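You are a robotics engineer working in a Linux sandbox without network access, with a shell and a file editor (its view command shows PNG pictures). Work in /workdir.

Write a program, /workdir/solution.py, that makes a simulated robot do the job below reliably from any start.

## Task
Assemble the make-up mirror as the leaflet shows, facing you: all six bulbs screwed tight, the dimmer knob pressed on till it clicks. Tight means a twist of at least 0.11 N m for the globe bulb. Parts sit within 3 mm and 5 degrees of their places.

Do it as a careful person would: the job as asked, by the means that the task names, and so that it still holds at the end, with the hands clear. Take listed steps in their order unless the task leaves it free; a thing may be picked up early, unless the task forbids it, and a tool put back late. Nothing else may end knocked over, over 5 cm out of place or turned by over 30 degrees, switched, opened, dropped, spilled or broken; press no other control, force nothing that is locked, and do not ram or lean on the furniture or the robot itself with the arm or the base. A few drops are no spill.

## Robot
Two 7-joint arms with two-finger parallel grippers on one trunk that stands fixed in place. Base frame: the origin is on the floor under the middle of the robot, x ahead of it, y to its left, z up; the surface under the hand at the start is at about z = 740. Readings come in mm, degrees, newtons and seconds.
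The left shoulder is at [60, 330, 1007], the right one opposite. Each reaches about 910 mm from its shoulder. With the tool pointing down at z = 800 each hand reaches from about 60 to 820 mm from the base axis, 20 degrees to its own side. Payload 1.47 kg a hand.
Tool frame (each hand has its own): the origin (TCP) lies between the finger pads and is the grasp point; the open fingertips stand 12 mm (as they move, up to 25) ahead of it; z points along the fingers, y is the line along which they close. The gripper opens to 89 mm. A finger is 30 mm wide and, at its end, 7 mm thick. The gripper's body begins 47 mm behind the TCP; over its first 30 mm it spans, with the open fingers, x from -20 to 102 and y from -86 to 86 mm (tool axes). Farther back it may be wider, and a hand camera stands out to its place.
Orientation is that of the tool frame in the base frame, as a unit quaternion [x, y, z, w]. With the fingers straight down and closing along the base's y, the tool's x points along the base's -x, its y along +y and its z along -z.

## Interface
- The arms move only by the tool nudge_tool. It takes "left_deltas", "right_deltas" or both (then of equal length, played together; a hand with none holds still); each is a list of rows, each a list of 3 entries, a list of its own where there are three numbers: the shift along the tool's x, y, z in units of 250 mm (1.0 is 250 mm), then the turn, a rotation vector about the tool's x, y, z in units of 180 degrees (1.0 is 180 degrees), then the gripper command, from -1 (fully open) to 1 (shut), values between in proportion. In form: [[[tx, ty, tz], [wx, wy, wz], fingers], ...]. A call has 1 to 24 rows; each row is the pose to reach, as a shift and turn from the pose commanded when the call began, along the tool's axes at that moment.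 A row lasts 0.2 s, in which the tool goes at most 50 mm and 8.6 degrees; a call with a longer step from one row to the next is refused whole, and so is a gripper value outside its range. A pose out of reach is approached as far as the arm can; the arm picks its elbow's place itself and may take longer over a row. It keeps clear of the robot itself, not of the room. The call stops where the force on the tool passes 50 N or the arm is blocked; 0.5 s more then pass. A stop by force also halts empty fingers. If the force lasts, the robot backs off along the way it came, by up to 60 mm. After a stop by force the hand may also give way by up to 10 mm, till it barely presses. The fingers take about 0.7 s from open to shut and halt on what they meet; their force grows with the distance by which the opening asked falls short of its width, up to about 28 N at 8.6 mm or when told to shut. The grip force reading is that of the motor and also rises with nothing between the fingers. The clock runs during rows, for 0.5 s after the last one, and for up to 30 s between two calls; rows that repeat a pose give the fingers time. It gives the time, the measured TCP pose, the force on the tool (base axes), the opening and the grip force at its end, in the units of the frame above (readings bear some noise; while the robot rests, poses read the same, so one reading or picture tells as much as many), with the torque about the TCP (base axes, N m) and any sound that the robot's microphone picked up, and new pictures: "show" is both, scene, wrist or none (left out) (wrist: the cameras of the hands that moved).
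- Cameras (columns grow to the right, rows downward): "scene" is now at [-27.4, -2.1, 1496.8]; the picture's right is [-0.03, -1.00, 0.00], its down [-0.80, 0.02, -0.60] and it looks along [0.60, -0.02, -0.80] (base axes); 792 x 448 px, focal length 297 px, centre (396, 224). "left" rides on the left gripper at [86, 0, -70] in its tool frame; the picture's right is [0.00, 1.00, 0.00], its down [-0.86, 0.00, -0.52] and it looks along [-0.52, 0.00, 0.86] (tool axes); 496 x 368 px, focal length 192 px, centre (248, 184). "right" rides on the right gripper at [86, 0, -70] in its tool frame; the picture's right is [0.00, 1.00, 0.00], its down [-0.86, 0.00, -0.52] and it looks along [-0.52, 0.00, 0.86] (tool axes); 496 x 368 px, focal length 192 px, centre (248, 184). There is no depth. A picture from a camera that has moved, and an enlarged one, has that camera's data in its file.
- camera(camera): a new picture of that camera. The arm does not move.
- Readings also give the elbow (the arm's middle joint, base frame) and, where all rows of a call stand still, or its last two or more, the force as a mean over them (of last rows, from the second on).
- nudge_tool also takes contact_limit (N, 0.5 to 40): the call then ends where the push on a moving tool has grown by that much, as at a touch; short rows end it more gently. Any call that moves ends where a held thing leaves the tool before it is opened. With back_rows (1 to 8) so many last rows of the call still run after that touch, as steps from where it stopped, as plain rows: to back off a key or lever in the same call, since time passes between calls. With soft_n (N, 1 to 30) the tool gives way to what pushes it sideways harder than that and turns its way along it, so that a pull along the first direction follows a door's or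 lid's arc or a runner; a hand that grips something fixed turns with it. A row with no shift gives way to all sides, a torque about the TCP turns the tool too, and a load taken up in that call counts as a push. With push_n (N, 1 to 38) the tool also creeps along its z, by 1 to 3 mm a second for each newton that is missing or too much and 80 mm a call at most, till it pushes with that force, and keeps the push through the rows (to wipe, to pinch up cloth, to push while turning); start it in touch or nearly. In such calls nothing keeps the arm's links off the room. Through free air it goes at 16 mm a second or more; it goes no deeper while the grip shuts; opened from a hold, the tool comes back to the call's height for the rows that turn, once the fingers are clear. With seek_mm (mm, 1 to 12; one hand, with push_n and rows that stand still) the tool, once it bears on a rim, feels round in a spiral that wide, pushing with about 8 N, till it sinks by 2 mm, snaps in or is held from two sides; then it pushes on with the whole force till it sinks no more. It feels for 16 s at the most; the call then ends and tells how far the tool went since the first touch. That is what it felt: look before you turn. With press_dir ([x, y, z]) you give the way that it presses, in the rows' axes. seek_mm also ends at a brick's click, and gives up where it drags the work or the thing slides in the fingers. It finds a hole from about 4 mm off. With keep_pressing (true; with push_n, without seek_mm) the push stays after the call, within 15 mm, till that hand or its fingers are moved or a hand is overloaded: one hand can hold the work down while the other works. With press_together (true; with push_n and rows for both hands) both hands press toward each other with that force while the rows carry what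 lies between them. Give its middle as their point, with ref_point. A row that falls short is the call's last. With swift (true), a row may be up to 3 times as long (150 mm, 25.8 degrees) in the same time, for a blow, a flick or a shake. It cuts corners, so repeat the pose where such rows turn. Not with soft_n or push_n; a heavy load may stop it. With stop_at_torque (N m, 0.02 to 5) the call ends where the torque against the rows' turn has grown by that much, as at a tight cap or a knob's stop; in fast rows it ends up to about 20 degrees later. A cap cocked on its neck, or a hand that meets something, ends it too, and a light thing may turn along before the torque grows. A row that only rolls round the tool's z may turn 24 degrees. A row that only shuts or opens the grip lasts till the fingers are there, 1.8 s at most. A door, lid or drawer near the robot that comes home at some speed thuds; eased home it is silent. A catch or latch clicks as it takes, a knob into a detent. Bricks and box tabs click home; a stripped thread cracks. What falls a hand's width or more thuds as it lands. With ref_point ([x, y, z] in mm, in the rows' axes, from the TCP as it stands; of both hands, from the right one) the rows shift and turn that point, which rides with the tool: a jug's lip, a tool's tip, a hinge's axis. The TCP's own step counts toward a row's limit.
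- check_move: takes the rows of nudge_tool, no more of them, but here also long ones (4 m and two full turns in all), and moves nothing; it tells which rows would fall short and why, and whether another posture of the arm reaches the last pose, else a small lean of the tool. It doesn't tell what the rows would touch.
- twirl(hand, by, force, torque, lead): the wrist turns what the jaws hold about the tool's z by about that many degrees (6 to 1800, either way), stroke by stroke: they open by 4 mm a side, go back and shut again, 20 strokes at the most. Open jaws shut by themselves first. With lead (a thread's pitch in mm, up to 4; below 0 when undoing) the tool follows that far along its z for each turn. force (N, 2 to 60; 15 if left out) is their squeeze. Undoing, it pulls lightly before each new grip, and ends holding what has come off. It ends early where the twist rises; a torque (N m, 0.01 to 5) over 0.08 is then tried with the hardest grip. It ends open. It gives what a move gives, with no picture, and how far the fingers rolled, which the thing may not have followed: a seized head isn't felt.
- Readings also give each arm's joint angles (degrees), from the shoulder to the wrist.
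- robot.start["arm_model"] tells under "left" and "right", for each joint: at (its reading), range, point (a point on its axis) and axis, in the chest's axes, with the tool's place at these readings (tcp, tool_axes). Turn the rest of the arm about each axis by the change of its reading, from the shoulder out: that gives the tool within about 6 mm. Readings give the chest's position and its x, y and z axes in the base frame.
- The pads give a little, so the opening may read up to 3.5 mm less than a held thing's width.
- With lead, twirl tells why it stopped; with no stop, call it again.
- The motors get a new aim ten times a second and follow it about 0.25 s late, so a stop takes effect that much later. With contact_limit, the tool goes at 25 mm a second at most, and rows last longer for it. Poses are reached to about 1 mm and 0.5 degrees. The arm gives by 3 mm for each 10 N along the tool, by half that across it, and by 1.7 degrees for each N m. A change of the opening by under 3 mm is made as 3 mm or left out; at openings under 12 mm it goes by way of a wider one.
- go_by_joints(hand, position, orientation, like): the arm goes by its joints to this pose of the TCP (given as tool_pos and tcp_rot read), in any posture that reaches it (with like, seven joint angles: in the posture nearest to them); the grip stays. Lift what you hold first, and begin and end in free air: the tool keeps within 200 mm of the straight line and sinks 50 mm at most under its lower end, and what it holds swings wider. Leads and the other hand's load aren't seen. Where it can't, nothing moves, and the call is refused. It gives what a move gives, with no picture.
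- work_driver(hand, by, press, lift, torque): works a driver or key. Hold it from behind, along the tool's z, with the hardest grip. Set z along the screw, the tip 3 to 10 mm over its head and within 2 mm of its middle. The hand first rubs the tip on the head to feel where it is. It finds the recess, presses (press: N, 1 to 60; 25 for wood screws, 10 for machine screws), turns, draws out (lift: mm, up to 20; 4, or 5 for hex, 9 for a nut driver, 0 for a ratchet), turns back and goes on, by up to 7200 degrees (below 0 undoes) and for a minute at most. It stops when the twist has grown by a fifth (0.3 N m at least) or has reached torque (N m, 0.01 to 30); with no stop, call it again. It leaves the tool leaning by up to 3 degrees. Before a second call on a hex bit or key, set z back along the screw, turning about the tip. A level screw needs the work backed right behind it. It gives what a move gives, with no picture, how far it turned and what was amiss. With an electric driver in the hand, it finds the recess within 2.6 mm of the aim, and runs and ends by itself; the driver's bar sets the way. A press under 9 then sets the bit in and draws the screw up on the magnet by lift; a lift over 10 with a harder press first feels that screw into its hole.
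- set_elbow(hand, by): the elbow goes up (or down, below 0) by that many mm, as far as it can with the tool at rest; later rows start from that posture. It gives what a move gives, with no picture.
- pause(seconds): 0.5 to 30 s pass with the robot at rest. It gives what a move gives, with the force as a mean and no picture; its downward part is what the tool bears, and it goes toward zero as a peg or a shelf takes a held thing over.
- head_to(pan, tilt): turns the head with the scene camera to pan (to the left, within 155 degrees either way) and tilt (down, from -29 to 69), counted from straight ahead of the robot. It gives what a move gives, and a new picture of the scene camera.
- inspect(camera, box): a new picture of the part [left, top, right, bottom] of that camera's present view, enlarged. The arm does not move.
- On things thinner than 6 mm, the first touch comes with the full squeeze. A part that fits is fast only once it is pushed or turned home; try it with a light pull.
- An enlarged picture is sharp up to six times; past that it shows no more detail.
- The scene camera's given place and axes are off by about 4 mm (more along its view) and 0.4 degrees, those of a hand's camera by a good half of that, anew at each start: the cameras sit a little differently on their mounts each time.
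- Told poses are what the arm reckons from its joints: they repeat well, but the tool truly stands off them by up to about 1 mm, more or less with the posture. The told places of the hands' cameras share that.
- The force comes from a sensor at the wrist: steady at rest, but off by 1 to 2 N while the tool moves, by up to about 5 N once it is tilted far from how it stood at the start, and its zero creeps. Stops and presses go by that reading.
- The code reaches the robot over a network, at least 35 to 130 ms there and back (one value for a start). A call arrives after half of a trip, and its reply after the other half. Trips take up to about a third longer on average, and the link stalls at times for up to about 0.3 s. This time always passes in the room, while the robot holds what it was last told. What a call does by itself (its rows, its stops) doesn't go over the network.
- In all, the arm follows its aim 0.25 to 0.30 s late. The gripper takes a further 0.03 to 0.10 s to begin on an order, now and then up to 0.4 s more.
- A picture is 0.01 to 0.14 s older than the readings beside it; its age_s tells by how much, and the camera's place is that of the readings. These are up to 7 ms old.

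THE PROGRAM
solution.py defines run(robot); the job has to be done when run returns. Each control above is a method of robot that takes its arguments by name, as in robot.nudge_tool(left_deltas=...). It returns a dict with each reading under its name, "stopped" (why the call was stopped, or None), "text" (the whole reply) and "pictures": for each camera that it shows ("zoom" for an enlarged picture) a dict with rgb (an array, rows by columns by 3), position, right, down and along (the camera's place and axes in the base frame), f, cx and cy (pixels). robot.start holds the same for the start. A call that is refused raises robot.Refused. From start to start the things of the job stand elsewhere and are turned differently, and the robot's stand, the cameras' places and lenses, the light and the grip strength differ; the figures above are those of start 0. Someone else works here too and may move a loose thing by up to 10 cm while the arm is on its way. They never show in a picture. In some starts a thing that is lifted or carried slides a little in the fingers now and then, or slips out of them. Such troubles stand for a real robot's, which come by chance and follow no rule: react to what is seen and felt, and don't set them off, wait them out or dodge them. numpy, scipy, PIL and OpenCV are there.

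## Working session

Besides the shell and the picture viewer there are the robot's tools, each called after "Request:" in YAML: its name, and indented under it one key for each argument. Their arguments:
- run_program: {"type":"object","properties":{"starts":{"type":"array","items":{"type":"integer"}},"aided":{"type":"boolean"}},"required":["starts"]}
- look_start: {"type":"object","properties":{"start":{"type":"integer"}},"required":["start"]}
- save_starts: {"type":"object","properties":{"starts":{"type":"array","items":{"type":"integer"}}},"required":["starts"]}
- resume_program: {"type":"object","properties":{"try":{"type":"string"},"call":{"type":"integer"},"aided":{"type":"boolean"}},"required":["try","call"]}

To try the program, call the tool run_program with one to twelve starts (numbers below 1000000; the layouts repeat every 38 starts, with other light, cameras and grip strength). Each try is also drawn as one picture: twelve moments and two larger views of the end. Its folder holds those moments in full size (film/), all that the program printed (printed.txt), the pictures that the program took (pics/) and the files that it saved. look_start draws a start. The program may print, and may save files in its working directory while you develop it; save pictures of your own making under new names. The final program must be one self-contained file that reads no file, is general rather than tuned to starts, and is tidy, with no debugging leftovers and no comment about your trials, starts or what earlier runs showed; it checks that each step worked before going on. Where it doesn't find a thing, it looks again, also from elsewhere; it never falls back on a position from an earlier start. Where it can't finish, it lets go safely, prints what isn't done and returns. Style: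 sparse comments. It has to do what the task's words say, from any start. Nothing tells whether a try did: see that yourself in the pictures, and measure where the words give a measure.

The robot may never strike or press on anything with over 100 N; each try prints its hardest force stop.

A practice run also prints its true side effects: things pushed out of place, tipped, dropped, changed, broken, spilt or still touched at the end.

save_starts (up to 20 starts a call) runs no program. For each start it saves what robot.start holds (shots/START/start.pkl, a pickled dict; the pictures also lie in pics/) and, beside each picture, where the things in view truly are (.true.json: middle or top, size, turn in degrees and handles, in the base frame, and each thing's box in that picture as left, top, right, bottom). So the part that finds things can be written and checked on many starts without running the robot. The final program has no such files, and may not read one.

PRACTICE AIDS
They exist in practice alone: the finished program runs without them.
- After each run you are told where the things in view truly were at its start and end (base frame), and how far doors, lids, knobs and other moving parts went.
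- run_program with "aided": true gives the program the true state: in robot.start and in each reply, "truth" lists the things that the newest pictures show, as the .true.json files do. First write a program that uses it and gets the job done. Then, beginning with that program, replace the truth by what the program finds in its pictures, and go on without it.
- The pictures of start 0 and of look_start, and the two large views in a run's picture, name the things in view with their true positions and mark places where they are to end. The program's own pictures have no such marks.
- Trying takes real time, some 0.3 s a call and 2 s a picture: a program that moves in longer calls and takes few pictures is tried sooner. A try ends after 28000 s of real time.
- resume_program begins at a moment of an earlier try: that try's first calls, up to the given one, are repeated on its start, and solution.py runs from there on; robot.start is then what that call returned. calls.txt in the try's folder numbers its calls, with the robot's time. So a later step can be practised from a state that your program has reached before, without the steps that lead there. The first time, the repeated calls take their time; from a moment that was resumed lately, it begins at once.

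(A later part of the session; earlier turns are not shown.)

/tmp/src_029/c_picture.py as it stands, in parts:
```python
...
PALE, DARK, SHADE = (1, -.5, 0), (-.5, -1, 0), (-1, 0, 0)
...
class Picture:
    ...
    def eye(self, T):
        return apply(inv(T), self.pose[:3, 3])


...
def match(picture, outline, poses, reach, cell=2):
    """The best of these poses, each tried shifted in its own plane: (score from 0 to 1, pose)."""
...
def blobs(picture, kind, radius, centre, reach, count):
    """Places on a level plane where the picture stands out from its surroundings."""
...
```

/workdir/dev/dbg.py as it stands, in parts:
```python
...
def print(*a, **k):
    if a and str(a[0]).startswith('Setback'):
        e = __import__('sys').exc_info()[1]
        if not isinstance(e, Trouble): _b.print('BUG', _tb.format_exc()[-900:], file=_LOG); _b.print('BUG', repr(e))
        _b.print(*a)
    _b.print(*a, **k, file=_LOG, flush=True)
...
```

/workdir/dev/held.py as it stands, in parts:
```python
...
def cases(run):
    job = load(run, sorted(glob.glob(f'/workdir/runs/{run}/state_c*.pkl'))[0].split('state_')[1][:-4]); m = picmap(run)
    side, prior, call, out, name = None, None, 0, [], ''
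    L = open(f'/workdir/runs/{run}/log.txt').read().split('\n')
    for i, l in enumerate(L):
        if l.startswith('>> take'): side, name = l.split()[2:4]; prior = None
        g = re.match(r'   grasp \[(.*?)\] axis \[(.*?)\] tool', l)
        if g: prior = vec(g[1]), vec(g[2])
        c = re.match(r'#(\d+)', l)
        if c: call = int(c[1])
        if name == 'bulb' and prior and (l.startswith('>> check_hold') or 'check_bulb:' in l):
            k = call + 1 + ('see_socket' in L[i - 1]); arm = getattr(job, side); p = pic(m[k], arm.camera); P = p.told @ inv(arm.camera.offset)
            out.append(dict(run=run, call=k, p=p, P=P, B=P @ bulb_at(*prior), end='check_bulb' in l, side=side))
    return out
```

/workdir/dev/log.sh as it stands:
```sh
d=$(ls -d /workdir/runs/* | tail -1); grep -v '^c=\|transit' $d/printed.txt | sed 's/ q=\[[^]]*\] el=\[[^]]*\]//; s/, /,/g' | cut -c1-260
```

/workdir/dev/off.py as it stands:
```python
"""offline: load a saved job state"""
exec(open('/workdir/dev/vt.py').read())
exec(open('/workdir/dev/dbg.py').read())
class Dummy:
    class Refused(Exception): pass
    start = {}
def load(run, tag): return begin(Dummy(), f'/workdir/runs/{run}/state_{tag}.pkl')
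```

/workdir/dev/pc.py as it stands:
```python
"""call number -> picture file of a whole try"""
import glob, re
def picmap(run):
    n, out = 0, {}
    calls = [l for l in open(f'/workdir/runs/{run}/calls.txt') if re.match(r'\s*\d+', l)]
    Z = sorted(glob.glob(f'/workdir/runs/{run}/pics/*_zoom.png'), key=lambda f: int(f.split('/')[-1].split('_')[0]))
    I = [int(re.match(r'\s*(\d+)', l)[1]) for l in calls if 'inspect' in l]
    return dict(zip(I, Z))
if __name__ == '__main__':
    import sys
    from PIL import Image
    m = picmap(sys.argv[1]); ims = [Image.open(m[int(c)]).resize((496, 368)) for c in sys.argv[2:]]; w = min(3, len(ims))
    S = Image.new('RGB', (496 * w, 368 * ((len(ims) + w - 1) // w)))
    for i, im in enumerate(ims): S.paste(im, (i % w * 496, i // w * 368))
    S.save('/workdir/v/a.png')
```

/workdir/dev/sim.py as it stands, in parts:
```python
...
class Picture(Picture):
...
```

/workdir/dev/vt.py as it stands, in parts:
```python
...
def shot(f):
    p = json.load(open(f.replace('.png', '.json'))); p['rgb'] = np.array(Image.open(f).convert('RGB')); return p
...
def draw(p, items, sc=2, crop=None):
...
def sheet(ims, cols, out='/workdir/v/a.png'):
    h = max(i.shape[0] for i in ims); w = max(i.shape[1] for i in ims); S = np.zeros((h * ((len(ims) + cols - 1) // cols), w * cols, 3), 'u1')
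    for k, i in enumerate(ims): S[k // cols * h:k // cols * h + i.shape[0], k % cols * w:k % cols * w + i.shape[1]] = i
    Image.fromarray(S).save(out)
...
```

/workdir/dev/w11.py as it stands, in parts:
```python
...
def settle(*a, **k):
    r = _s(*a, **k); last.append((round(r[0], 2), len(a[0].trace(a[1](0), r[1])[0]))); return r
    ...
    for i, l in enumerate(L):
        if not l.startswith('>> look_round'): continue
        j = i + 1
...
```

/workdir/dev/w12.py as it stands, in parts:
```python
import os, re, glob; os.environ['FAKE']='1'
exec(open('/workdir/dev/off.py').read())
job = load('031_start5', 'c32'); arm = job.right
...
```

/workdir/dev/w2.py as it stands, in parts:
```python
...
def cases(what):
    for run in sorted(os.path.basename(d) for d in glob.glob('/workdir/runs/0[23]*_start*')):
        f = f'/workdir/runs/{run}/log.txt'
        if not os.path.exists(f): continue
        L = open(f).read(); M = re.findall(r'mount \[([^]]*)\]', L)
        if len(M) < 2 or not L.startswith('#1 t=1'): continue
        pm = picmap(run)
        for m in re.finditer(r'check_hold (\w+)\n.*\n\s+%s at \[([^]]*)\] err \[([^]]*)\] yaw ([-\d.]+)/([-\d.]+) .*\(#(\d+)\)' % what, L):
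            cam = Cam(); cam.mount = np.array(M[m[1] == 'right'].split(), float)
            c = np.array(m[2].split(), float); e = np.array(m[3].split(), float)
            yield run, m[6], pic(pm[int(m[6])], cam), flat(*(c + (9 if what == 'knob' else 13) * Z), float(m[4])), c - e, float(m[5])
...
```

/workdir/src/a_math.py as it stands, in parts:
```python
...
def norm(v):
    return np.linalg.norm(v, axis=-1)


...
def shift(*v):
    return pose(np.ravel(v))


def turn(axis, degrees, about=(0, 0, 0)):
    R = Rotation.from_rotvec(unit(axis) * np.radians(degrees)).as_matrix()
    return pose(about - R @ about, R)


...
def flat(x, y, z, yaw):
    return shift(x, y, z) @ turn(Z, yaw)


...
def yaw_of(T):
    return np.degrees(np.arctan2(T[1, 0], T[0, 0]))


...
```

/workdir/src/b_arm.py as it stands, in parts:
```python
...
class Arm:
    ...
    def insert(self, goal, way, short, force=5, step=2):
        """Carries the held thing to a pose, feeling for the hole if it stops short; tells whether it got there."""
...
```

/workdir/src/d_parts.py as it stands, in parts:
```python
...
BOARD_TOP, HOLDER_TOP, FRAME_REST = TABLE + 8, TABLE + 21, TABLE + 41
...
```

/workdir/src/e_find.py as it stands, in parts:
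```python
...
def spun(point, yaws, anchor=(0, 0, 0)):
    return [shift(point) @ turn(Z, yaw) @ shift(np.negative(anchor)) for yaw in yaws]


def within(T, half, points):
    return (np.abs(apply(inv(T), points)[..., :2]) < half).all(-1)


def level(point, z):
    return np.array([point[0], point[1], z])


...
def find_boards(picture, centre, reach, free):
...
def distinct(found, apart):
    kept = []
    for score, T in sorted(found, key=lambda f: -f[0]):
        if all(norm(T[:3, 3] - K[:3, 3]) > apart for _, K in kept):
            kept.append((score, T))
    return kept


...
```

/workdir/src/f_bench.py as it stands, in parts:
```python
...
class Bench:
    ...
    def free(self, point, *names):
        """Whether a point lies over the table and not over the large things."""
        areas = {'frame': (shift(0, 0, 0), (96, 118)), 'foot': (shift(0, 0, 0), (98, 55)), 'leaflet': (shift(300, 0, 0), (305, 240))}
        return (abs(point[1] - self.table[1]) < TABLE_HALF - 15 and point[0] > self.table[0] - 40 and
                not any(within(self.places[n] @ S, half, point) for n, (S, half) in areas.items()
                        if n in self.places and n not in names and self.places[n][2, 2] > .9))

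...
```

```bash
cd /workdir; cat dev/vt.py; sed -n 1,147p src/d_parts.py | grep -n -A14 -E "def (board|holder)_outline|^HOLDERS"; cat src/c_picture.py | sed -n 95,276p
```

```text
"""offline vision test helpers"""
import os; os.environ['FAKE']='1'; os.environ['OMP_NUM_THREADS']='1'
import glob, json, re, time, pickle
from PIL import Image
exec(''.join(open(f).read() for f in sorted(glob.glob('/workdir/src/*.py'))))
np.set_printoptions(precision=2, suppress=True, linewidth=200)
class Cam:
    def __init__(s): s.mount = np.zeros(6)
def shot(f):
    p = json.load(open(f.replace('.png', '.json'))); p['rgb'] = np.array(Image.open(f).convert('RGB')); return p
def pic(f, cam=None):
    s = shot(f); p = Picture(s, cam or Cam()); p.rgb = s['rgb']; p.name = f; return p
def zooms(d): return sorted(glob.glob(d + '/pics/*_zoom.png'))
def draw(p, items, sc=2, crop=None):
    im = cv2.resize(p.rgb, None, fx=sc, fy=sc, interpolation=cv2.INTER_CUBIC); U = []
    for outline, T in items:
        e, u, n = p.trace(outline(p.eye(T)), T); U.append(u)
        for a, b in zip(u, n):
            q = ((a + .5) * sc - .5); cv2.circle(im, tuple((q * 8).astype(int)), 8, (0, 255, 255), -1, cv2.LINE_AA, 3)
    if crop and len(np.vstack(U)):
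        U = np.vstack(U) * sc; c = (U.min(0) + U.max(0)) / 2; im = cv2.getRectSubPix(im, (crop, crop), tuple(map(float, c)))
    return im
def sheet(ims, cols, out='/workdir/v/a.png'):
    h = max(i.shape[0] for i in ims); w = max(i.shape[1] for i in ims); S = np.zeros((h * ((len(ims) + cols - 1) // cols), w * cols, 3), 'u1')
    for k, i in enumerate(ims): S[k // cols * h:k // cols * h + i.shape[0], k % cols * w:k % cols * w + i.shape[1]] = i
    Image.fromarray(S).save(out)
def label(im, t): im = np.ascontiguousarray(im); cv2.putText(im, t, (3, 14), 0, .45, (255, 255, 0), 1, cv2.LINE_AA); return im
def survey(d):
    """scene overview, calibration pictures and close-ups of an e9 run"""
    Z_ = zooms(d); T = json.load(open(d + '/truth.json')); names = [l.split(None, 2)[2].strip() for l in open(d + '/log.txt') if l.startswith('PIC')]
    st = int(d.split('start')[-1]); cams = {'left': Cam(), 'right': Cam()}; out = dict(truth=T, cal={'left': [], 'right': []}, close=[], cams=cams, scene=[f for f in Z_[:4]])
    c = [t for t in T if t['name'] == 'mirror frame'][0]; k = 4
    nl = sum(1 for n in names if 'foot' not in n and json.loads(n[n.index('['):])[1] > c['centre'][1])
    for h, ns in (('left', names[:nl]), ('right', names[nl:])):
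        out['cal'][h] = [pic(f, cams[h]) for f in Z_[k:k + 3]]; k += 3
        for n in ns:
            cc = json.loads(n[n.index('['):]); out['close'].append(([t for t in T if t['centre'] == cc][0], pic(Z_[k], cams[h]))); k += 1
    out['F'] = flat(*c['centre'][:2], 781, c['yaw']) @ shift(0, 31, 0); return out
def misses(p, outline, T, window=1.5):
    """signed edge misses in mm (outward +), edges"""
    edges, u, normals = p.trace(outline(p.eye(T)), T); k = p.f / apply(inv(p.pose) @ T, edges[:, :3])[:, 2]
    m, b = p.edges_near(u, normals, edges[:, 9:], max(3, window * k.mean()))
    return m / k, b, edges
def tune(make, x0, cases, steps, rounds=2):
    """cases(outline) -> [(picture, T)]; coordinate search on robust miss"""
    def cost(x):
        o = make(*x); m = np.concatenate([misses(p, o, T)[0] for p, T in cases(o)]); return np.mean(1 - np.exp(-(m / .5) ** 2)), np.median(np.abs(m))
    x = np.array(x0, float); best = cost(x)
    for r in range(rounds):
        for i in range(len(x)):
            for sg in (1, -1):
                while steps[i]:
                    y = x.copy(); y[i] += sg * steps[i] / (r + 1); c = cost(y)
                    if c[0] < best[0] - 1e-3: x, best = y, c
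                    else: break
        print(x, best)
    return x
def surveys():
    Ss = [survey(d) for d in sorted(glob.glob('/workdir/runs/010*'))]
    for S in Ss:
        for hd in ('left', 'right'):
            P = S['cal'][hd]; fit(P, frame_outline, S['F'], (8, 8, .7, .1, .1, 2), 6, mount=(2.5, 2.5, 5, .25, .25, .25))
    return Ss
def tpose(t):
    c = t['centre']; n = t['name']
    if 'foot' in n: return flat(c[0], c[1], TABLE, t['yaw'])
    if 'knob' in n or 'dish' in n: return flat(c[0], c[1], t['foot_top_z'][1], t['yaw'])
    if 'board' in n: return flat(c[0], c[1], BOARD_TOP, t['yaw'] + 90)
def mosaic(files, f=900):
    shots = [shot(x) for x in files]; W, H = 1650, 760; middle = np.array([825., 330]); canvas = np.full((H, W, 3), 110, np.uint8)
    for sh in sorted(shots, key=lambda s: s['f']):
        s = f / sh['f']; place = np.c_[s * np.eye(2), middle - .5 - s * (np.array([sh['cx'], sh['cy']]) - .5)]
        cv2.warpAffine(sh['rgb'], place, (W, H), canvas, borderMode=cv2.BORDER_TRANSPARENT)
    p = Picture({**shots[0], 'rgb': canvas, 'f': f, 'cx': middle[0], 'cy': middle[1]}, Cam()); p.rgb = canvas; return p
def overviews():
    for d in sorted(glob.glob('/workdir/runs/010*')) + [x for x in sorted(glob.glob('/workdir/runs/009*')) if int(x.split('start')[1]) not in (1, 6, 11, 14)]:
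        yield d, mosaic(zooms(d)[:4]), json.load(open(d + '/truth.json'))
15:HOLDERS = np.array([(x, 30, 13.) for x in (-75, -15, 45)])
16-# A bulb's origin is the centre of its globe; z points to its base.
17-GLOBE, BULB_TIP = 20., 41.
18-
19-SHAPES = {
20-    'bulb': [(shift(0, 0, 0), (0, 0, 0), GLOBE), (shift(0, 0, 19), (0, 0, 0), 10.5), (shift(0, 0, 31), (0, 0, 4), 7)],
21-    'knob': [(shift(0, 0, -9), (13, 9), 0)],
22-    'dish': [(shift(0, 0, -13), (28, 13), 0)],
23-    'foot': [(shift(0, 0, 10), (100, 57.5, 10), 0), (shift(SLOT - 17 * Z), (33, 17, 17), 0),
24-             (shift(RING + 2.5 * Z), (25, 2.5), 0), (shift(SHAFT + 7 * Z), (3, 7), 0)],
25-    'frame': [(shift(0, 0, 0), (98, 120, 9), 0), (shift(0, -151, 0), (23, 31, 9), 0)]
26-    + [(shift(s - 8 * Z), (11, 8), 0) for s in SOCKETS],
27-    'rest': [(shift(0, -35, -35), (95, 155, 6), 0)] + [(shift(0, y, -21), (88, 13, 12), 0) for y in (95, -92)],
28-    'board': [(shift(0, 0, -2.5), (110, 75, 5.5), 0)],
29-    'holder': [(shift(0, 0, -6.5), (13.7, 6.5), 0)],
--
85:def holder_outline(eye):
86-    return np.vstack([ring(np.zeros(3), 7.7, SHADE, 20), ring(np.zeros(3), 13.7, ANY, 20)])
87-
88-
89:def board_outline(eye):
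90-    return block(eye, (0, 0, -2.5), (110, 75, 5.5), DARK, 14)
91-
92-
93-def table_outline(eye):
94-    return oblong(np.array([TABLE_DEPTH / 2, 0, 0]), (TABLE_DEPTH / 2, TABLE_HALF), WOOD, 30)
95-
96-
97-def leaflet_outline(eye):
98-    return np.vstack([line((0, -210, 0), (0, 210, 0), -X, PALE, 24)] +
99-                     [line((0, 210 * s, 0), (22, 210 * s, 60), s * Y, PALE, 5) for s in (1, -1)])
100-
101-
102-def globe_outline(eye):
103-    return ball(eye, GLOBE, PALE)

    def zoom(self, middle, half):
        middle = np.clip(middle, half, self.size - half)
        box = [int(round(b)) for b in np.r_[middle - half, middle + half]]
        return self.job.call('inspect', camera=self.name, box=box)['pictures']['zoom']

    def look(self, points, margin):
        """A picture enlarged to show these points and so many mm round them."""
        u = self.pixels(np.reshape(points, (-1, 1, 3)) + margin * np.vstack([np.eye(3), -np.eye(3)])).reshape(-1, 2)
        u = np.clip(u, 0, self.size)
        part = np.clip((np.ptp(u, axis=0) / self.size).max(), 1 / 6, 1)
        return Picture(self.zoom((u.min(0) + u.max(0)) / 2, self.size * part / 2), self)

    def overview(self, points):
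        """One sharp picture of these points, put together from four enlarged ones."""
        u = np.clip(self.pixels(points), 0, self.size)
        low, span = u.min(0), np.ptp(u, axis=0)
        half = self.size * min((span / self.size).max() / 4 + .005, .5)
        shots = [self.zoom(low + span * corner, half) for corner in ([.25, .25], [.75, .25], [.25, .75], [.75, .75])]
        f = shots[0]['f']
        k = f / self.lens['f']
        middle = ([self.lens['cx'], self.lens['cy']] - low) * k
        canvas = np.zeros((*(span[::-1] * k).astype(int), 3), np.uint8)
        for shot in shots:
            s = f / shot['f']
            place = np.c_[s * np.eye(2), middle - .5 - s * (np.array([shot['cx'], shot['cy']]) - .5)]
            cv2.warpAffine(np.ascontiguousarray(shot['rgb'], np.uint8), place, canvas.shape[1::-1], canvas,
                           borderMode=cv2.BORDER_TRANSPARENT)
        return Picture({**shots[0], 'rgb': canvas, 'cx': middle[0], 'cy': middle[1]}, self)


# Edges are rows of: point, direction along the edge, direction out of the thing, layer weights.

def edge_rows(points, along, out, kind):
    points = np.asarray(points, float)
    return np.hstack([points, *(np.broadcast_to(v, points.shape) for v in (along, out, kind))])


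def spokes(n):
    a = np.arange(n) * 2 * np.pi / n
    return np.c_[np.cos(a), np.sin(a), np.zeros(n)]


def line(a, b, out, kind, n=6):
    a, b = np.array(a, float), np.array(b, float)
    return edge_rows(a + (b - a) * np.linspace(.1, .9, n)[:, None], unit(b - a), out, kind)


def ring(centre, radius, kind, n=24, sense=1):
    out = spokes(n)
    return edge_rows(centre + radius * out, np.cross(Z, out), sense * out, kind)


def oblong(centre, half, kind, n=6, sense=1):
    return np.vstack([line(centre + (out + side) * (*half, 0), centre + (out - side) * (*half, 0), sense * out, kind, n)
                      for out, side in ((X, Y), (-X, Y), (Y, X), (-Y, X))])


def drum(eye, centre, radius, height, kind, n=24):
    """The outline of an upright cylinder whose top has this centre."""
    top, foot = ring(centre, radius, kind, n), ring(centre - height * Z, radius, kind, n)
    facing = ((eye - top[:, :3]) * top[:, 6:9]).sum(1) > 0
    rows = [top[~facing], foot[facing]]
    off = (eye - centre) * [1, 1, 0]
    if norm(off) > 3 * radius and norm(off) * height > .3 * radius * abs(eye[2] - centre[2]):
        cos = radius / norm(off)
        for s in (1, -1):
            out = unit(off) * cos + s * np.cross(Z, unit(off)) * np.sqrt(1 - cos ** 2)
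            rows.append(line(centre + radius * out, centre + radius * out - height * Z, out, kind, 3))
    return np.vstack(rows)


def block(eye, centre, half, kind, n=6, rounding=0):
    """The outline of a box."""
    centre, half, rows = np.array(centre, float), np.array(half, float), []
    for a, b, c in ((X, Y, Z), (Y, Z, X), (Z, X, Y)):
        for u, v in ((a, b), (a, -b), (-a, b), (-a, -b)):
            middle = centre + (u + v) * (half - rounding)
            if ((eye - middle) @ u > 0) != ((eye - middle) @ v > 0):
                out = unit(np.cross(c, eye - middle))
                out *= np.sign(out @ (u + v))
                middle += rounding * out
                rows.append(line(middle - c * half, middle + c * half, out, kind, max(2, int(n * (c @ half) / half.max()))))
    return np.vstack(rows)


def hoop(eye, centre, radius, thickness, kind, n=24):
    """Both outlines of a ring of round section."""
    rows = []
    for sense in (1, -1):
        e = ring(centre, radius, kind, n)
        out = unit(np.cross(e[:, 3:6], eye - e[:, :3]))
        out *= sense * np.sign((out * e[:, 6:9]).sum(1))[:, None]
        rows.append(edge_rows(e[:, :3] + thickness * out, e[:, 3:6], out, kind))
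    return np.vstack(rows)


def ball(eye, radius, kind, n=32):
    view = pointing((0, 0, 0), eye, np.cross(eye, (.3, .5, .1)))
    sink = radius ** 2 / norm(eye)
    out = apply(view, spokes(n))
    return edge_rows(sink * unit(eye) + np.sqrt(radius ** 2 - sink ** 2) * out, np.cross(unit(eye), out), out, kind)


def contrast(difference, kinds):
    """How much a step in the layers, from outside to inside, looks like each edge."""
    kinds = kinds.reshape(len(kinds), *[1] * (difference.ndim - 2), 3).astype('f4')
    return np.where(kinds.any(-1), (difference * kinds).sum(-1), norm(difference * np.float32([1, .7, .5])))


def match(picture, outline, poses, reach, cell=2):
    """The best of these poses, each tried shifted in its own plane: (score from 0 to 1, pose)."""
    best = (-1, poses[0])
    k = picture.scale(poses[0][:3, 3])
    s = np.arange(-(reach // cell), reach // cell + 1) * cell * k
    shifts = np.dstack(np.meshgrid(s, s)).reshape(-1, 2).astype('f4')
    for T in poses:
        every = outline(picture.eye(T))
        edges, u, normals = picture.trace(every, T)
        if len(edges) < max(6, .4 * len(every)):
            continue
        inner, outer = (picture.at((u + d * normals).astype('f4')[:, None] + shifts) for d in np.array([-1, 1]) * max(1.5, .8 * cell * k))
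        scores = np.tanh(contrast(inner - outer, edges[:, 9:]) / .3).sum(0) / max(len(edges), .75 * len(every))
        if scores.max() > best[0]:
            best = (scores.max(), T, shifts[scores.argmax()])
    if len(best) == 2:
        return best
    score, T, moved = best
    return score, pose(picture.on_plane(picture.project(T[:3, 3]) + moved, T[:3, 3], T[:3, 2]), T[:3, :3])


def evidence(picture, outline, T):
    """How much more the picture speaks for a thing's edges than against them."""
    edges, u, normals = picture.trace(outline(picture.eye(T)), T)
    if not len(edges):
        return 0
    step = normals * max(1.5, picture.scale(T[:3, 3]))
    return (np.tanh(contrast(picture.at(u - step) - picture.at(u + step), edges[:, 9:]) / .25) - .4).sum()


def fit(pictures, outline, T, spread, slack=3., mount=None):
    """Refines a pose till the outline lies on the pictures' edges: (share of it that does, pose).

    spread holds the pose's doubt along and about its own axes; mount, if given, that of the camera's mount."""
    camera, share = pictures[0].camera, 0
    doubt = np.r_[spread, np.zeros(6) if mount is None else mount]
    free, values, first = np.flatnonzero(doubt), np.zeros(12), camera.mount
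    for narrowing in (1, .8, .6, .4, .25, .15, 0, 0):
        now, rows, hits = T @ twist(values[:6]), [np.c_[np.diag(1 / doubt[free]), -values[free] / doubt[free]]], []
        for picture in pictures:
            edges, u, normals = picture.trace(outline(picture.eye(now)), now)
            if len(edges) < 6:
                continue
            k = picture.scale(now[:3, 3])
            close = max(1.2, .35 * k)
            window = max(2 * close, slack * narrowing * k)
            miss, strength = picture.edges_near(u, normals, edges[:, 9:], window)
            weight = np.clip(strength / .15 - .3, 0, 1) / (1 + (2.5 * miss / window) ** 2) / close
            hits.append((np.abs(miss) < close) & (strength > .06))
            slopes = []
            for step in np.eye(12)[free] * .05:
                lens = picture.told @ twist(picture.camera.mount + step[6:] * (picture.camera is camera))
                view = inv(lens) @ T @ twist(values[:6] + step[:6])
                slopes.append(((picture.project(edges[:, :3], view) - u) * normals).sum(1) / .05)
            rows.append(np.column_stack(slopes + [miss]) * weight[:, None])
        if not hits:
            break
        rows = np.vstack(rows)
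        values[free] += np.linalg.lstsq(rows[:, :-1], rows[:, -1], rcond=None)[0]
        camera.mount, share = first + values[6:], np.concatenate(hits).mean()
    return share, T @ twist(values[:6])


def blobs(picture, kind, radius, centre, reach, count):
    """Places on a level plane where the picture stands out from its surroundings."""
    cell = max(2, radius / 10)
    points, layers, seen = picture.from_above(centre, reach + 2 * radius, cell)
    value = layers @ np.float32(kind)
    value = cv2.GaussianBlur(value, (0, 0), .55 * radius / cell) - cv2.GaussianBlur(value, (0, 0), 1.3 * radius / cell)
    size = int(radius / cell) | 1
    peaks = (value >= cv2.dilate(value, np.ones((size, size)))) & seen & (norm(points - centre) < reach) & (value > .02)
    return points[peaks][np.argsort(-value[peaks])][:count]
```

```bash
cd /workdir; ls shots; ls shots/14 shots/14/pics 2>/dev/null; ls runs | tr '\n' ' '; head -c 600 runs/036_start52/printed.txt; sed -n 1,94p src/c_picture.py
```

```text
0
1
10
11
12
13
14
15
16
17
18
19
2
3
4
5
6
7
8
9
shots/14:
pics
start.pkl

shots/14/pics:
000_left.json
000_left.png
000_left.true.json
000_right.json
000_right.png
000_right.true.json
000_scene.json
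000_scene.png
000_scene.true.json
002_start1 003_start0 004_start0 005_start0 006_start0 007_start17 008_start0 008_start17 009_start1 009_start11 009_start13 009_start14 009_start16 009_start18 009_start2 009_start3 009_start4 009_start6 010_start1 010_start11 010_start14 010_start6 011_start1 012_start1 013_start1 014_start1 015_start1 016_start0 016_start1 017_start1 018_start0 018_start1 019_start0 020_start0 021_start0 022_start0 023_start0 024_start0 025_start0 026_start0 027_start0 028_start0 029_start1 029_start11 029_start2 029_start6 030_start1 030_start11 030_start3 030_start6 031_start0 031_start2 031_start4 031_start5 032_start0 032_start5 033_start0 034_start4 034_start7 034_start8 034_start9 035_start7 036_start48 036_start50 036_start51 036_start52 Setback: the fingers missed the knob.
Setback: the bulb is not where it was.
Setback: the bulb sits askew in the fingers.
setbacks 3 fitted 10 tight 6 cpu 270


# ---------------------------------------------------------------- pictures

# Weights on a picture's layers (light, red over blue, magenta over green) that tell a thing from its ground.
ANY, GOLD, PINK, WOOD = (0, 0, 0), (0, .6, -.5), (0, 0, 1), (0, 1, 0)
PALE, DARK, SHADE = (1, -.5, 0), (-.5, -1, 0), (-1, 0, 0)
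LAYERS = np.float32([[1 / 3, 1, 1], [1 / 3, 0, -2], [1 / 3, -1, 1]])


def camera_pose(shot):
    return pose(shot['position'], np.array([shot['right'], shot['down'], shot['along']]).T)


class Picture:
    def __init__(self, shot, camera):
        self.camera, self.told = camera, camera_pose(shot)
        self.f, self.middle = shot['f'], np.array([shot['cx'], shot['cy']]) - .5
        self.colours = cv2.GaussianBlur(shot['rgb'].astype('f4'), (0, 0), .8) + 12
        self.layers = np.log(self.colours) @ LAYERS

    @property
    def pose(self):
        return self.told @ twist(self.camera.mount)

    def project(self, points, view=None):
        v = apply(inv(self.pose) if view is None else view, points)
        return self.middle + self.f * v[..., :2] / np.maximum(v[..., 2:], 1)

    def shows(self, pixels, border=3):
        return ((pixels > border) & (pixels < np.array(self.layers.shape[1::-1]) - 1 - border)).all(-1)

    def at(self, pixels, plain=False):
        grid = np.ascontiguousarray(pixels, 'f4').reshape(len(pixels), -1, 2)
        values = cv2.remap(self.colours if plain else self.layers, grid, None, cv2.INTER_LINEAR, borderMode=cv2.BORDER_REPLICATE)
        return values.reshape(*pixels.shape[:-1], 3)

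    def edges_near(self, pixels, normals, kinds, window):
        """How far along each normal the best edge of its kind lies, and its strength."""
        s = np.arange(-window - 1.5, window + 1.6, .5)
        strips = sum(self.at(pixels[:, None] + normals[:, None] * s[:, None] + d * normals[:, None, ::-1] * [1, -1], True)
                     for d in (-1.5, 0, 1.5))
        strips = strips / strips.mean(1, keepdims=True) @ LAYERS
        strength, s = contrast(strips[:, :-4] - strips[:, 4:], kinds), s[2:-2]
        i = (np.tanh(strength / .6) * np.exp(-.5 * (s / window) ** 2))[:, 1:-1].argmax(1) + 1
        n = np.arange(len(i))
        for _ in range(2):
            i = np.clip(i + np.sign(strength[n, i + 1] - strength[n, i - 1]).astype(int) *
                        (strength[n, i] < np.maximum(strength[n, i - 1], strength[n, i + 1])), 1, len(s) - 2)
        a, b, c = strength[n, i - 1], strength[n, i], strength[n, i + 1]
        return s[i] + .25 * np.clip((a - c) / np.minimum(a - 2 * b + c, -1e-6), -2, 2), b

    def scale(self, point):
        """Pixels to the mm at this point."""
        return self.f / max(apply(inv(self.pose), point)[2], 20)

    def on_plane(self, pixel, point, normal=Z):
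        T = self.pose
        ray = T[:3, :3] @ np.r_[(pixel - self.middle) / self.f, 1]
        return T[:3, 3] + ray * ((point - T[:3, 3]) @ normal) / (ray @ normal)

    def from_above(self, centre, reach, cell):
        """The points of a level grid, what the picture shows there, and which of them it shows."""
        s = np.arange(-reach, reach + 1, cell)
        points = np.asarray(centre) + np.dstack([*np.meshgrid(s, s, indexing='ij'), np.zeros((len(s), len(s)))])
        pixels = self.project(points)
        return points, self.at(pixels), self.shows(pixels)

    def trace(self, edges, T):
        """Where a thing's edges fall: those in view, their pixels and their outward normals."""
        view = inv(self.pose) @ T
        u, along, out = (self.project(edges[:, :3] + .1 * d, view) for d in (0, edges[:, 3:6], edges[:, 6:9]))
        normals = unit((along - u)[:, ::-1] * [1, -1])
        normals *= np.sign(((out - u) * normals).sum(1))[:, None]
        ok = self.shows(u)
        return edges[ok], u[ok], normals[ok]

    def eye(self, T):
        return apply(inv(T), self.pose[:3, 3])


class Camera:
    """A camera, with the correction found for how it sits on its mount."""

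    def __init__(self, job, name, carrier):
        self.job, self.name, self.carrier = job, name, carrier
        self.lens = job.state['pictures'][name]
        self.size = np.array(self.lens['rgb'].shape[1::-1])
        self.offset = inv(carrier()) @ camera_pose(self.lens)
        self.mount = np.zeros(6)

    def pixels(self, points):
        v = apply(inv(self.carrier() @ self.offset), points)
        return [self.lens['cx'], self.lens['cy']] + self.lens['f'] * v[..., :2] / np.maximum(v[..., 2:], 20)
```

```bash
cd /workdir; cat > dev/bd.py <<'EOF'
"""board data set from whole tries: scene overviews and look_round pictures"""
exec(open('/workdir/dev/off.py').read())
import sys; sys.path.insert(0, '/workdir/dev')
from pc import picmap
import builtins; print = builtins.print
def truth(run):
    L = int(run.split('start')[1]) % 38; out = {}
    for f in glob.glob(f'/workdir/shots/{L}/pics/*.true.json'):
        d = json.load(open(f))
        for t in (d if isinstance(d, list) else d.get('things', d)):
            if 'board' in t['name']: out[t['name']] = flat(*t['centre'][:2], BOARD_TOP, t['yaw'] + 90)
    return list(out.values())
def tags(run): return sorted(int(re.findall(r'c(\d+)\.pkl', f)[0]) for f in glob.glob(f'/workdir/runs/{run}/state_c*.pkl'))
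def events(run):
    m = picmap(run); last, kind, out = 0, None, []
    for l in open(f'/workdir/runs/{run}/log.txt'):
        if l.startswith('#'): last = int(l[1:].split()[0])
        if l.startswith(('>> survey', '>> look_round')): kind = l.split()[1:]; start = last
        elif kind and not l.startswith('#'):
            nxt = [c for c in sorted(m) if c > last]
            if kind[0] == 'survey':
                nxt = [c for c in nxt if json.load(open(m[c].replace('.png', '.json')))['position'][2] > 1300]
                if len(nxt) >= 4: out.append(('scene', nxt[0], [m[c] for c in nxt[:4]]))
            elif nxt: out.append((kind[1], nxt[0], [m[nxt[0]]]))
            kind = None
    return out
def overview(files, cam):
    shots = [shot(x) for x in files]; f = shots[0]['f']
    lo = np.min([-(np.array([s['cx'], s['cy']])) * f / s['f'] for s in shots], 0); hi = np.max([(np.array(s['rgb'].shape[1::-1]) - [s['cx'], s['cy']]) * f / s['f'] for s in shots], 0)
    middle = -lo; canvas = np.zeros((*(hi - lo)[::-1].astype(int), 3), np.uint8)
    for sh in shots:
        s = f / sh['f']; place = np.c_[s * np.eye(2), middle - .5 - s * (np.array([sh['cx'], sh['cy']]) - .5)]
        cv2.warpAffine(sh['rgb'], place, canvas.shape[1::-1], canvas, borderMode=cv2.BORDER_TRANSPARENT)
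    p = Picture({**shots[0], 'rgb': canvas, 'cx': middle[0], 'cy': middle[1]}, cam); p.rgb = canvas; return p
RUNS = [r.split('/')[-1] for r in sorted(glob.glob('/workdir/runs/*')) if int(r.split('/')[-1][:3]) in (30, 31, 34) or int(r.split('/')[-1][:3]) >= 36]
RUNS = [r for r in RUNS if len(tags(r)) > 3]
EOF
cat > /tmp/q.py <<'EOF'
exec(open('/workdir/dev/bd.py').read())
for run in RUNS:
    B=truth(run); row=[]
    for t in tags(run):
        job=load(run,f'c{t}')
        e=[min([norm(T[:2,3]-b[:2,3]) for b in B] or [0]) for n,T in job.places.items() if n.startswith('board')]
        row.append('/'.join(f'{x:.0f}' for x in e))
    print(run,len(B),' '.join(row), [(k,c) for k,c,_ in events(run) if k=='scene'])
EOF
python3 /tmp/q.py
```

```text
030_start1 2 1/2 1/2 1/2 1/2 1/2 1/2 2/2 2/2 2/2 2/2 2/2 [('scene', 4), ('scene', 23), ('scene', 161), ('scene', 592)]
030_start11 0 0/0 0/0 0/0 0/0 0/0 0/0 0/0 0/0 0/0 0/0 [('scene', 5), ('scene', 28), ('scene', 559)]
030_start3 2 2/2 2/2 3/2 3/2 3/1 3/1 3/1 3/1 3/1 3/1 [('scene', 4), ('scene', 26), ('scene', 577)]
030_start6 2 1/1 1/1 1/2 2/2 1/2 2/3 2/3 2/3 2/3 2/3 2/3 [('scene', 4), ('scene', 23), ('scene', 129), ('scene', 599)]
031_start0 2 0/1 1/1 1/1 1/0 1/4 1/4 1/4 1/4 1/4 1/4 1/4 [('scene', 4), ('scene', 25), ('scene', 606), ('scene', 621), ('scene', 621)]
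031_start2 2 1/0 1/0 0/0 0/1 1/3 1/3 1/3 1/3 1/3 1/3 1/3 [('scene', 4), ('scene', 24), ('scene', 542), ('scene', 557), ('scene', 557)]
031_start4 2 1/0 1/0 0/0 0/1 1/11 1/11 1/11 1/11 1/11 1/11 2/6 2/6 2/6 2/6 2/6 [('scene', 4), ('scene', 27), ('scene', 616), ('scene', 630), ('scene', 644), ('scene', 657), ('scene', 671)]
031_start5 2 0/4 0/4 1/4 1/1 1/3 1/3 1/3 1/3 1/3 1/3 2/4 3/4 [('scene', 4), ('scene', 24), ('scene', 508), ('scene', 565), ('scene', 581), ('scene', 596), ('scene', 611)]
034_start4 2 1/1 1/1 1/1 0/1 0/1 4/1 4/1 4/1 4/1 4/1 4/1 4/1 [('scene', 11), ('scene', 39), ('scene', 55), ('scene', 675), ('scene', 696), ('scene', 696)]
034_start7 2 3/3 3/3 3/1 1/1 4/4 4/3 4/3 4/3 4/2 4/2 4/2 4/2 5/4 [('scene', 10), ('scene', 37), ('scene', 227), ('scene', 670), ('scene', 683), ('scene', 683), ('scene', 683), ('scene', 707), ('scene', 707)]
034_start8 2 0/1 0/1 1/1 1/1 2/1 2/1 2/1 2/1 2/1 2/1 2/1 [('scene', 10), ('scene', 36), ('scene', 608), ('scene', 627), ('scene', 627)]
034_start9 2 1/1 1/1 1/0 2/0 1/1 1/1 1/1 1/1 1/1 2/1 2/1 3/1 [('scene', 10), ('scene', 38), ('scene', 144), ('scene', 665), ('scene', 684), ('scene', 684)]
036_start48 2 1/1 1/1 1/1 1/1 1/2 1/1 1/1 1/1 1/1 1/1 1/1 1/1 [('scene', 13), ('scene', 45), ('scene', 209), ('scene', 692), ('scene', 714), ('scene', 714)]
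036_start50 2 3/2 3/1 3/1 2/1 2/1 3/46 3/83 3/125 3/125 3/124 3/124 3/124 3/126 2/126 2/126 1/126 [('scene', 14), ('scene', 49), ('scene', 96), ('scene', 324), ('scene', 372), ('scene', 441), ('scene', 489), ('scene', 956), ('scene', 980), ('scene', 980)]
036_start51 2 3/2 3/2 3/1 1/1 2/2 2/2 2/2 2/2 2/2 2/2 2/2 [('scene', 14), ('scene', 47), ('scene', 724), ('scene', 746), ('scene', 746)]
036_start52 2 1/26 1/26 1/26 1/26 1/26 2/26 2/2 2/2 2/2 2/2 2/2 3/2 3/2 3/2 [('scene', 14), ('scene', 47), ('scene', 86), ('scene', 377), ('scene', 512), ('scene', 913), ('scene', 934), ('scene', 934)]
```

```bash
cd /workdir; cat > /tmp/q.py <<'EOF'
exec(open('/workdir/dev/bd.py').read())
run='036_start52'; job=load(run,'c54')
ev=[e for e in events(run) if e[0]=='scene'][1]
p=overview(ev[2], job.scene)
B=[b for b in truth(run) if b[1,3]<0][0]
T=job.places['board 5']
print(match(p,board_outline,[B],4,1)[0], match(p,board_outline,[T],2,1)[0], settle(p,board_outline,B)[0], settle(p,board_outline,T)[0])
a=draw(p,[(board_outline,T)]+[(holder_outline,job.places[f'holder {k}']) for k in (6,7,8)],3,700)
b=draw(p,[(board_outline,B)],3,700)
sheet([a,b],2)
EOF
python3 /tmp/q.py
```

```text
0.53714347 0.40457535 0.44 0.28
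```

View /workdir/v/a.png

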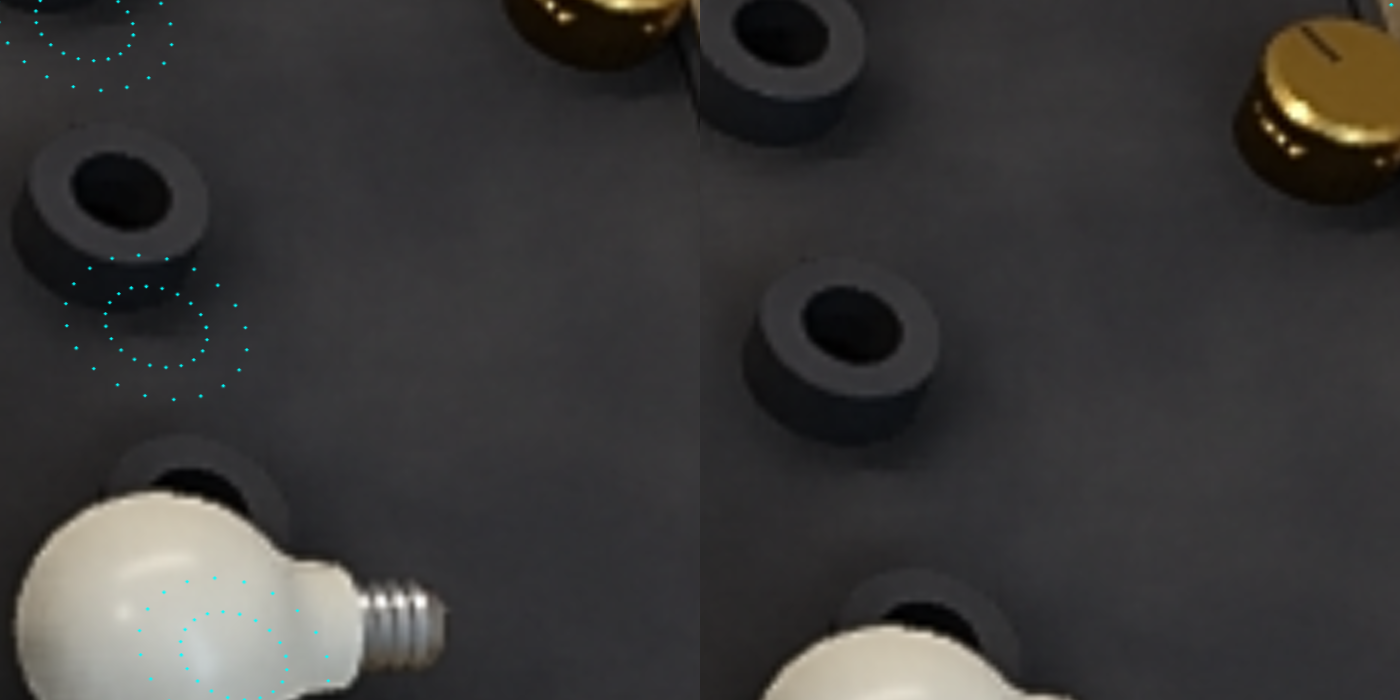

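```bash
cd /workdir; sed -i 's/,3,700)/,.7,700)/g' /tmp/q.py; cat >> /tmp/q.py <<'EOF'
print(p.rgb.shape, ev)
for k,c,f in events(run):
    if k=='scene':
        p=overview(f, job.scene); print(c, p.rgb.shape, [(round(s,2), T[:2,3].round(0), round(yaw_of(T))) for s,T in find_boards(p, job.table+(330,0,0), 700, lambda q: job.free(q))])
EOF
python3 /tmp/q.py
```

```text
0.53714347 0.40457535 0.44 0.28
(1435, 2997, 3) ('scene', 47, ['/workdir/runs/036_start52/pics/057_zoom.png', '/workdir/runs/036_start52/pics/058_zoom.png', '/workdir/runs/036_start52/pics/059_zoom.png', '/workdir/runs/036_start52/pics/060_zoom.png'])
14 (747, 1560, 3) [(np.float32(0.78), array([556., 206.]), 0), (np.float32(0.55), array([ 529., -334.]), 0)]
47 (1435, 2997, 3) [(np.float32(0.54), array([ 526., -335.]), 0), (np.float32(0.48), array([ 240., -146.]), -3)]
86 (747, 1560, 3) [(np.float32(0.78), array([556., 206.]), 0), (np.float32(0.6), array([ 529., -334.]), 0)]
377 (747, 1560, 3) [(np.float32(0.87), array([ 557., -336.]), 2), (np.float32(0.77), array([554., 203.]), 0)]
512 (747, 1560, 3) [(np.float32(0.87), array([ 557., -334.]), 2), (np.float32(0.77), array([554., 203.]), 0)]
913 (747, 1560, 3) [(np.float32(0.88), array([554., 204.]), 0), (np.float32(0.84), array([ 557., -336.]), 2)]
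934 (747, 1560, 3) [(np.float32(0.86), array([554., 204.]), 0), (np.float32(0.83), array([ 557., -336.]), 2)]
934 (747, 1560, 3) [(np.float32(0.86), array([554., 204.]), 0), (np.float32(0.83), array([ 557., -336.]), 2)]
```

View /workdir/v/a.png

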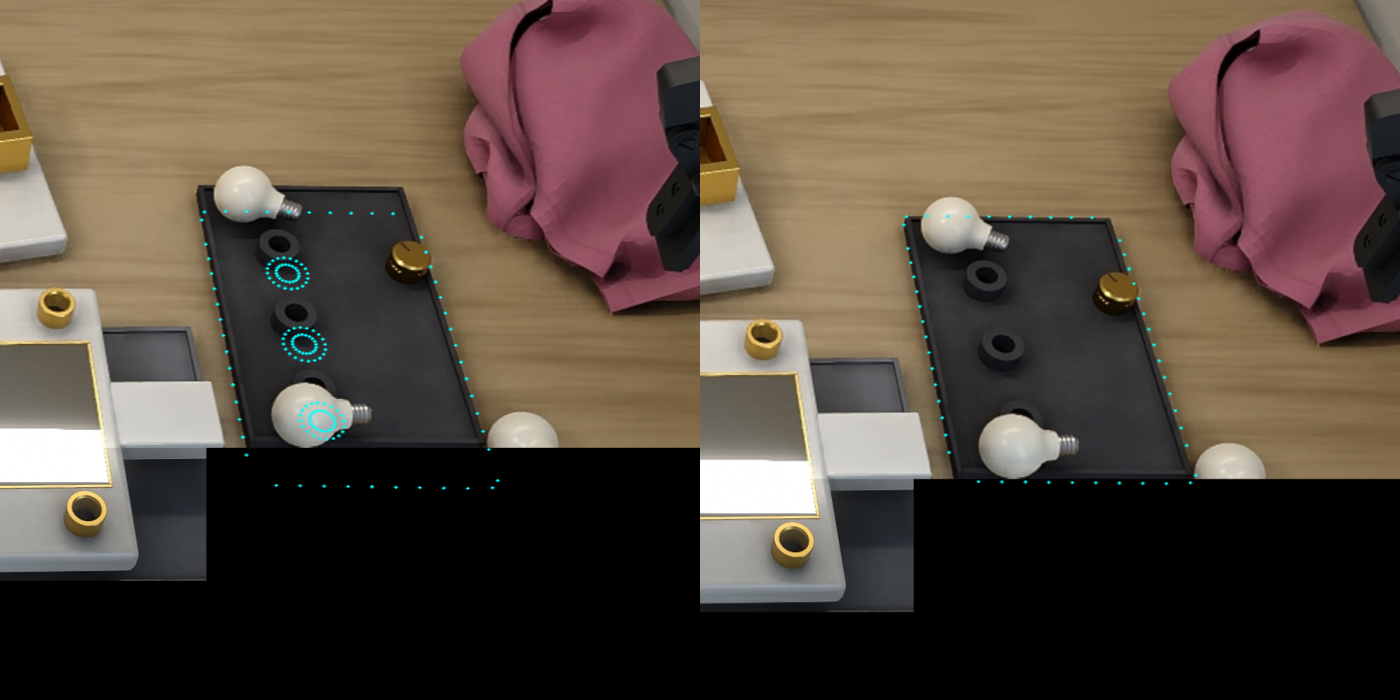

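```bash
cd /workdir; python3 - <<'EOF'
s=open('dev/bd.py').read()
s=s.replace("""                if len(nxt) >= 4: out.append(('scene', nxt[0], [m[c] for c in nxt[:4]]))""","""                F = lambda c: json.load(open(m[c].replace('.png', '.json')))['f']
                while len(nxt) >= 4 and abs(F(nxt[0]) - F(nxt[3])) > 12: nxt = nxt[1:]
                if len(nxt) >= 4 and (not out or out[-1][1] != nxt[0]): out.append(('scene', nxt[0], [m[c] for c in nxt[:4]]))""")
open('dev/bd.py','w').write(s)
EOF
cat > /tmp/q.py <<'EOF'
exec(open('/workdir/dev/bd.py').read())
def find_boards2(picture, centre, reach, free):
    found = []
    for p in [p for p in blobs(picture, DARK, 60, level(centre, BOARD_TOP), reach, 12) if free(p)][:5]:
        score, T = match(picture, board_outline, spun(p, range(-90, 90, 6)), 60, 6)
        for span, cell in ((45, 3), (8, 2)):
            score, T = match(picture, board_outline, [T @ turn(Z, a) for a in range(-4, 5, 2)], span, cell)
        if score > .4:
            found.append((score, settle(picture, board_outline, T)[1]))
    return distinct(found, 140)[:2]
for run in RUNS:
    B=truth(run)
    if not B: continue
    job=load(run,f'c{tags(run)[0]}'); rest=job.places['rest'] @ shift(0,-35,0)
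    for k,c,f in [e for e in events(run) if e[0]=='scene'][1:3]:
        p=overview(f, job.scene); row=[]
        for fb in (find_boards, find_boards2):
            t=time.process_time()
            r=fb(p, job.table+(330,0,0), 700, lambda q: job.free(q) and not within(rest,(105,165),q))
            row.append(' '.join(f'{s:.2f}:{min(norm(T[:2,3]-b[:2,3]) for b in B):.0f}' for s,T in r)+f' {time.process_time()-t:.1f}s')
        print(run,c,' | '.join(row))
EOF
python3 /tmp/q.py
```

```text
030_start1 24 0.69:2 0.65:1 1.5s | 0.77:1 0.69:2 1.8s
030_start1 161 0.85:1 0.71:2 1.5s | 0.86:1 0.68:2 1.8s
030_start3 27 0.84:2 0.80:1 1.4s | 0.88:1 0.80:1 1.8s
030_start3 577 0.92:5 0.79:1 1.5s | 0.92:5 0.80:1 1.8s
030_start6 24 0.81:1 0.78:1 1.5s | 0.84:1 0.77:1 1.8s
030_start6 129 0.91:2 0.83:1 1.5s | 0.90:2 0.80:1 1.8s
031_start0 26 0.83:1 0.82:0 1.3s | 0.88:0 0.81:1 1.6s
031_start0 606 0.97:2 0.74:5 0.9s | 0.92:2 0.87:5 1.0s
031_start2 25 0.84:1 0.82:0 0.8s | 0.84:0 0.80:1 1.0s
031_start2 542 0.89:2 0.81:1 0.9s | 0.89:1 0.88:2 1.0s
031_start4 28 0.76:1 0.64:0 0.8s | 0.77:2 0.74:1 1.0s
031_start4 616 0.92:2 0.46:402 0.8s | 0.91:2 0.44:402 1.0s
031_start5 25 0.86:4 0.67:0 0.7s | 0.87:4 0.69:0 1.0s
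031_start5 508 0.88:4 0.88:2 0.8s | 0.91:2 0.86:4 1.0s
034_start4 40 0.72:1 0.67:1 0.8s | 0.77:1 0.76:1 1.0s
034_start4 55 0.73:1 0.67:1 0.8s | 0.78:1 0.77:1 1.0s
034_start7 38 0.84:3 0.83:3 0.8s | 0.86:3 0.84:3 1.0s
034_start7 227 0.88:5 0.88:4 0.8s | 0.94:4 0.84:5 0.9s
034_start8 37 0.85:0 0.76:1 0.9s | 0.84:0 0.72:1 1.1s
034_start8 608 0.91:1 0.72:3 0.8s | 0.88:1 0.80:3 1.1s
034_start9 39 0.83:1 0.66:1 0.8s | 0.83:1 0.78:1 1.0s
034_start9 144 0.85:1 0.77:1 0.9s | 0.88:1 0.85:1 1.0s
036_start48 46 0.84:1 0.78:1 0.7s | 0.88:2 0.75:1 0.8s
036_start48 209 0.92:1 0.81:2 0.9s | 0.91:3 0.80:2 1.1s
036_start50 50 0.85:3 0.73:2 0.8s | 0.86:3 0.73:2 1.0s
036_start50 96 0.81:3 0.73:1 0.7s | 0.81:3 0.73:1 0.8s
036_start51 48 0.79:3 0.71:2 0.9s | 0.74:3 0.69:2 1.1s
036_start51 724 0.94:3 0.8s | 0.94:3 0.43:392 1.0s
036_start52 48 0.78:1 0.55:26 0.7s | 0.78:1 0.76:1 0.8s
036_start52 86 0.78:1 0.60:26 0.5s | 0.81:2 0.78:1 0.6s
```

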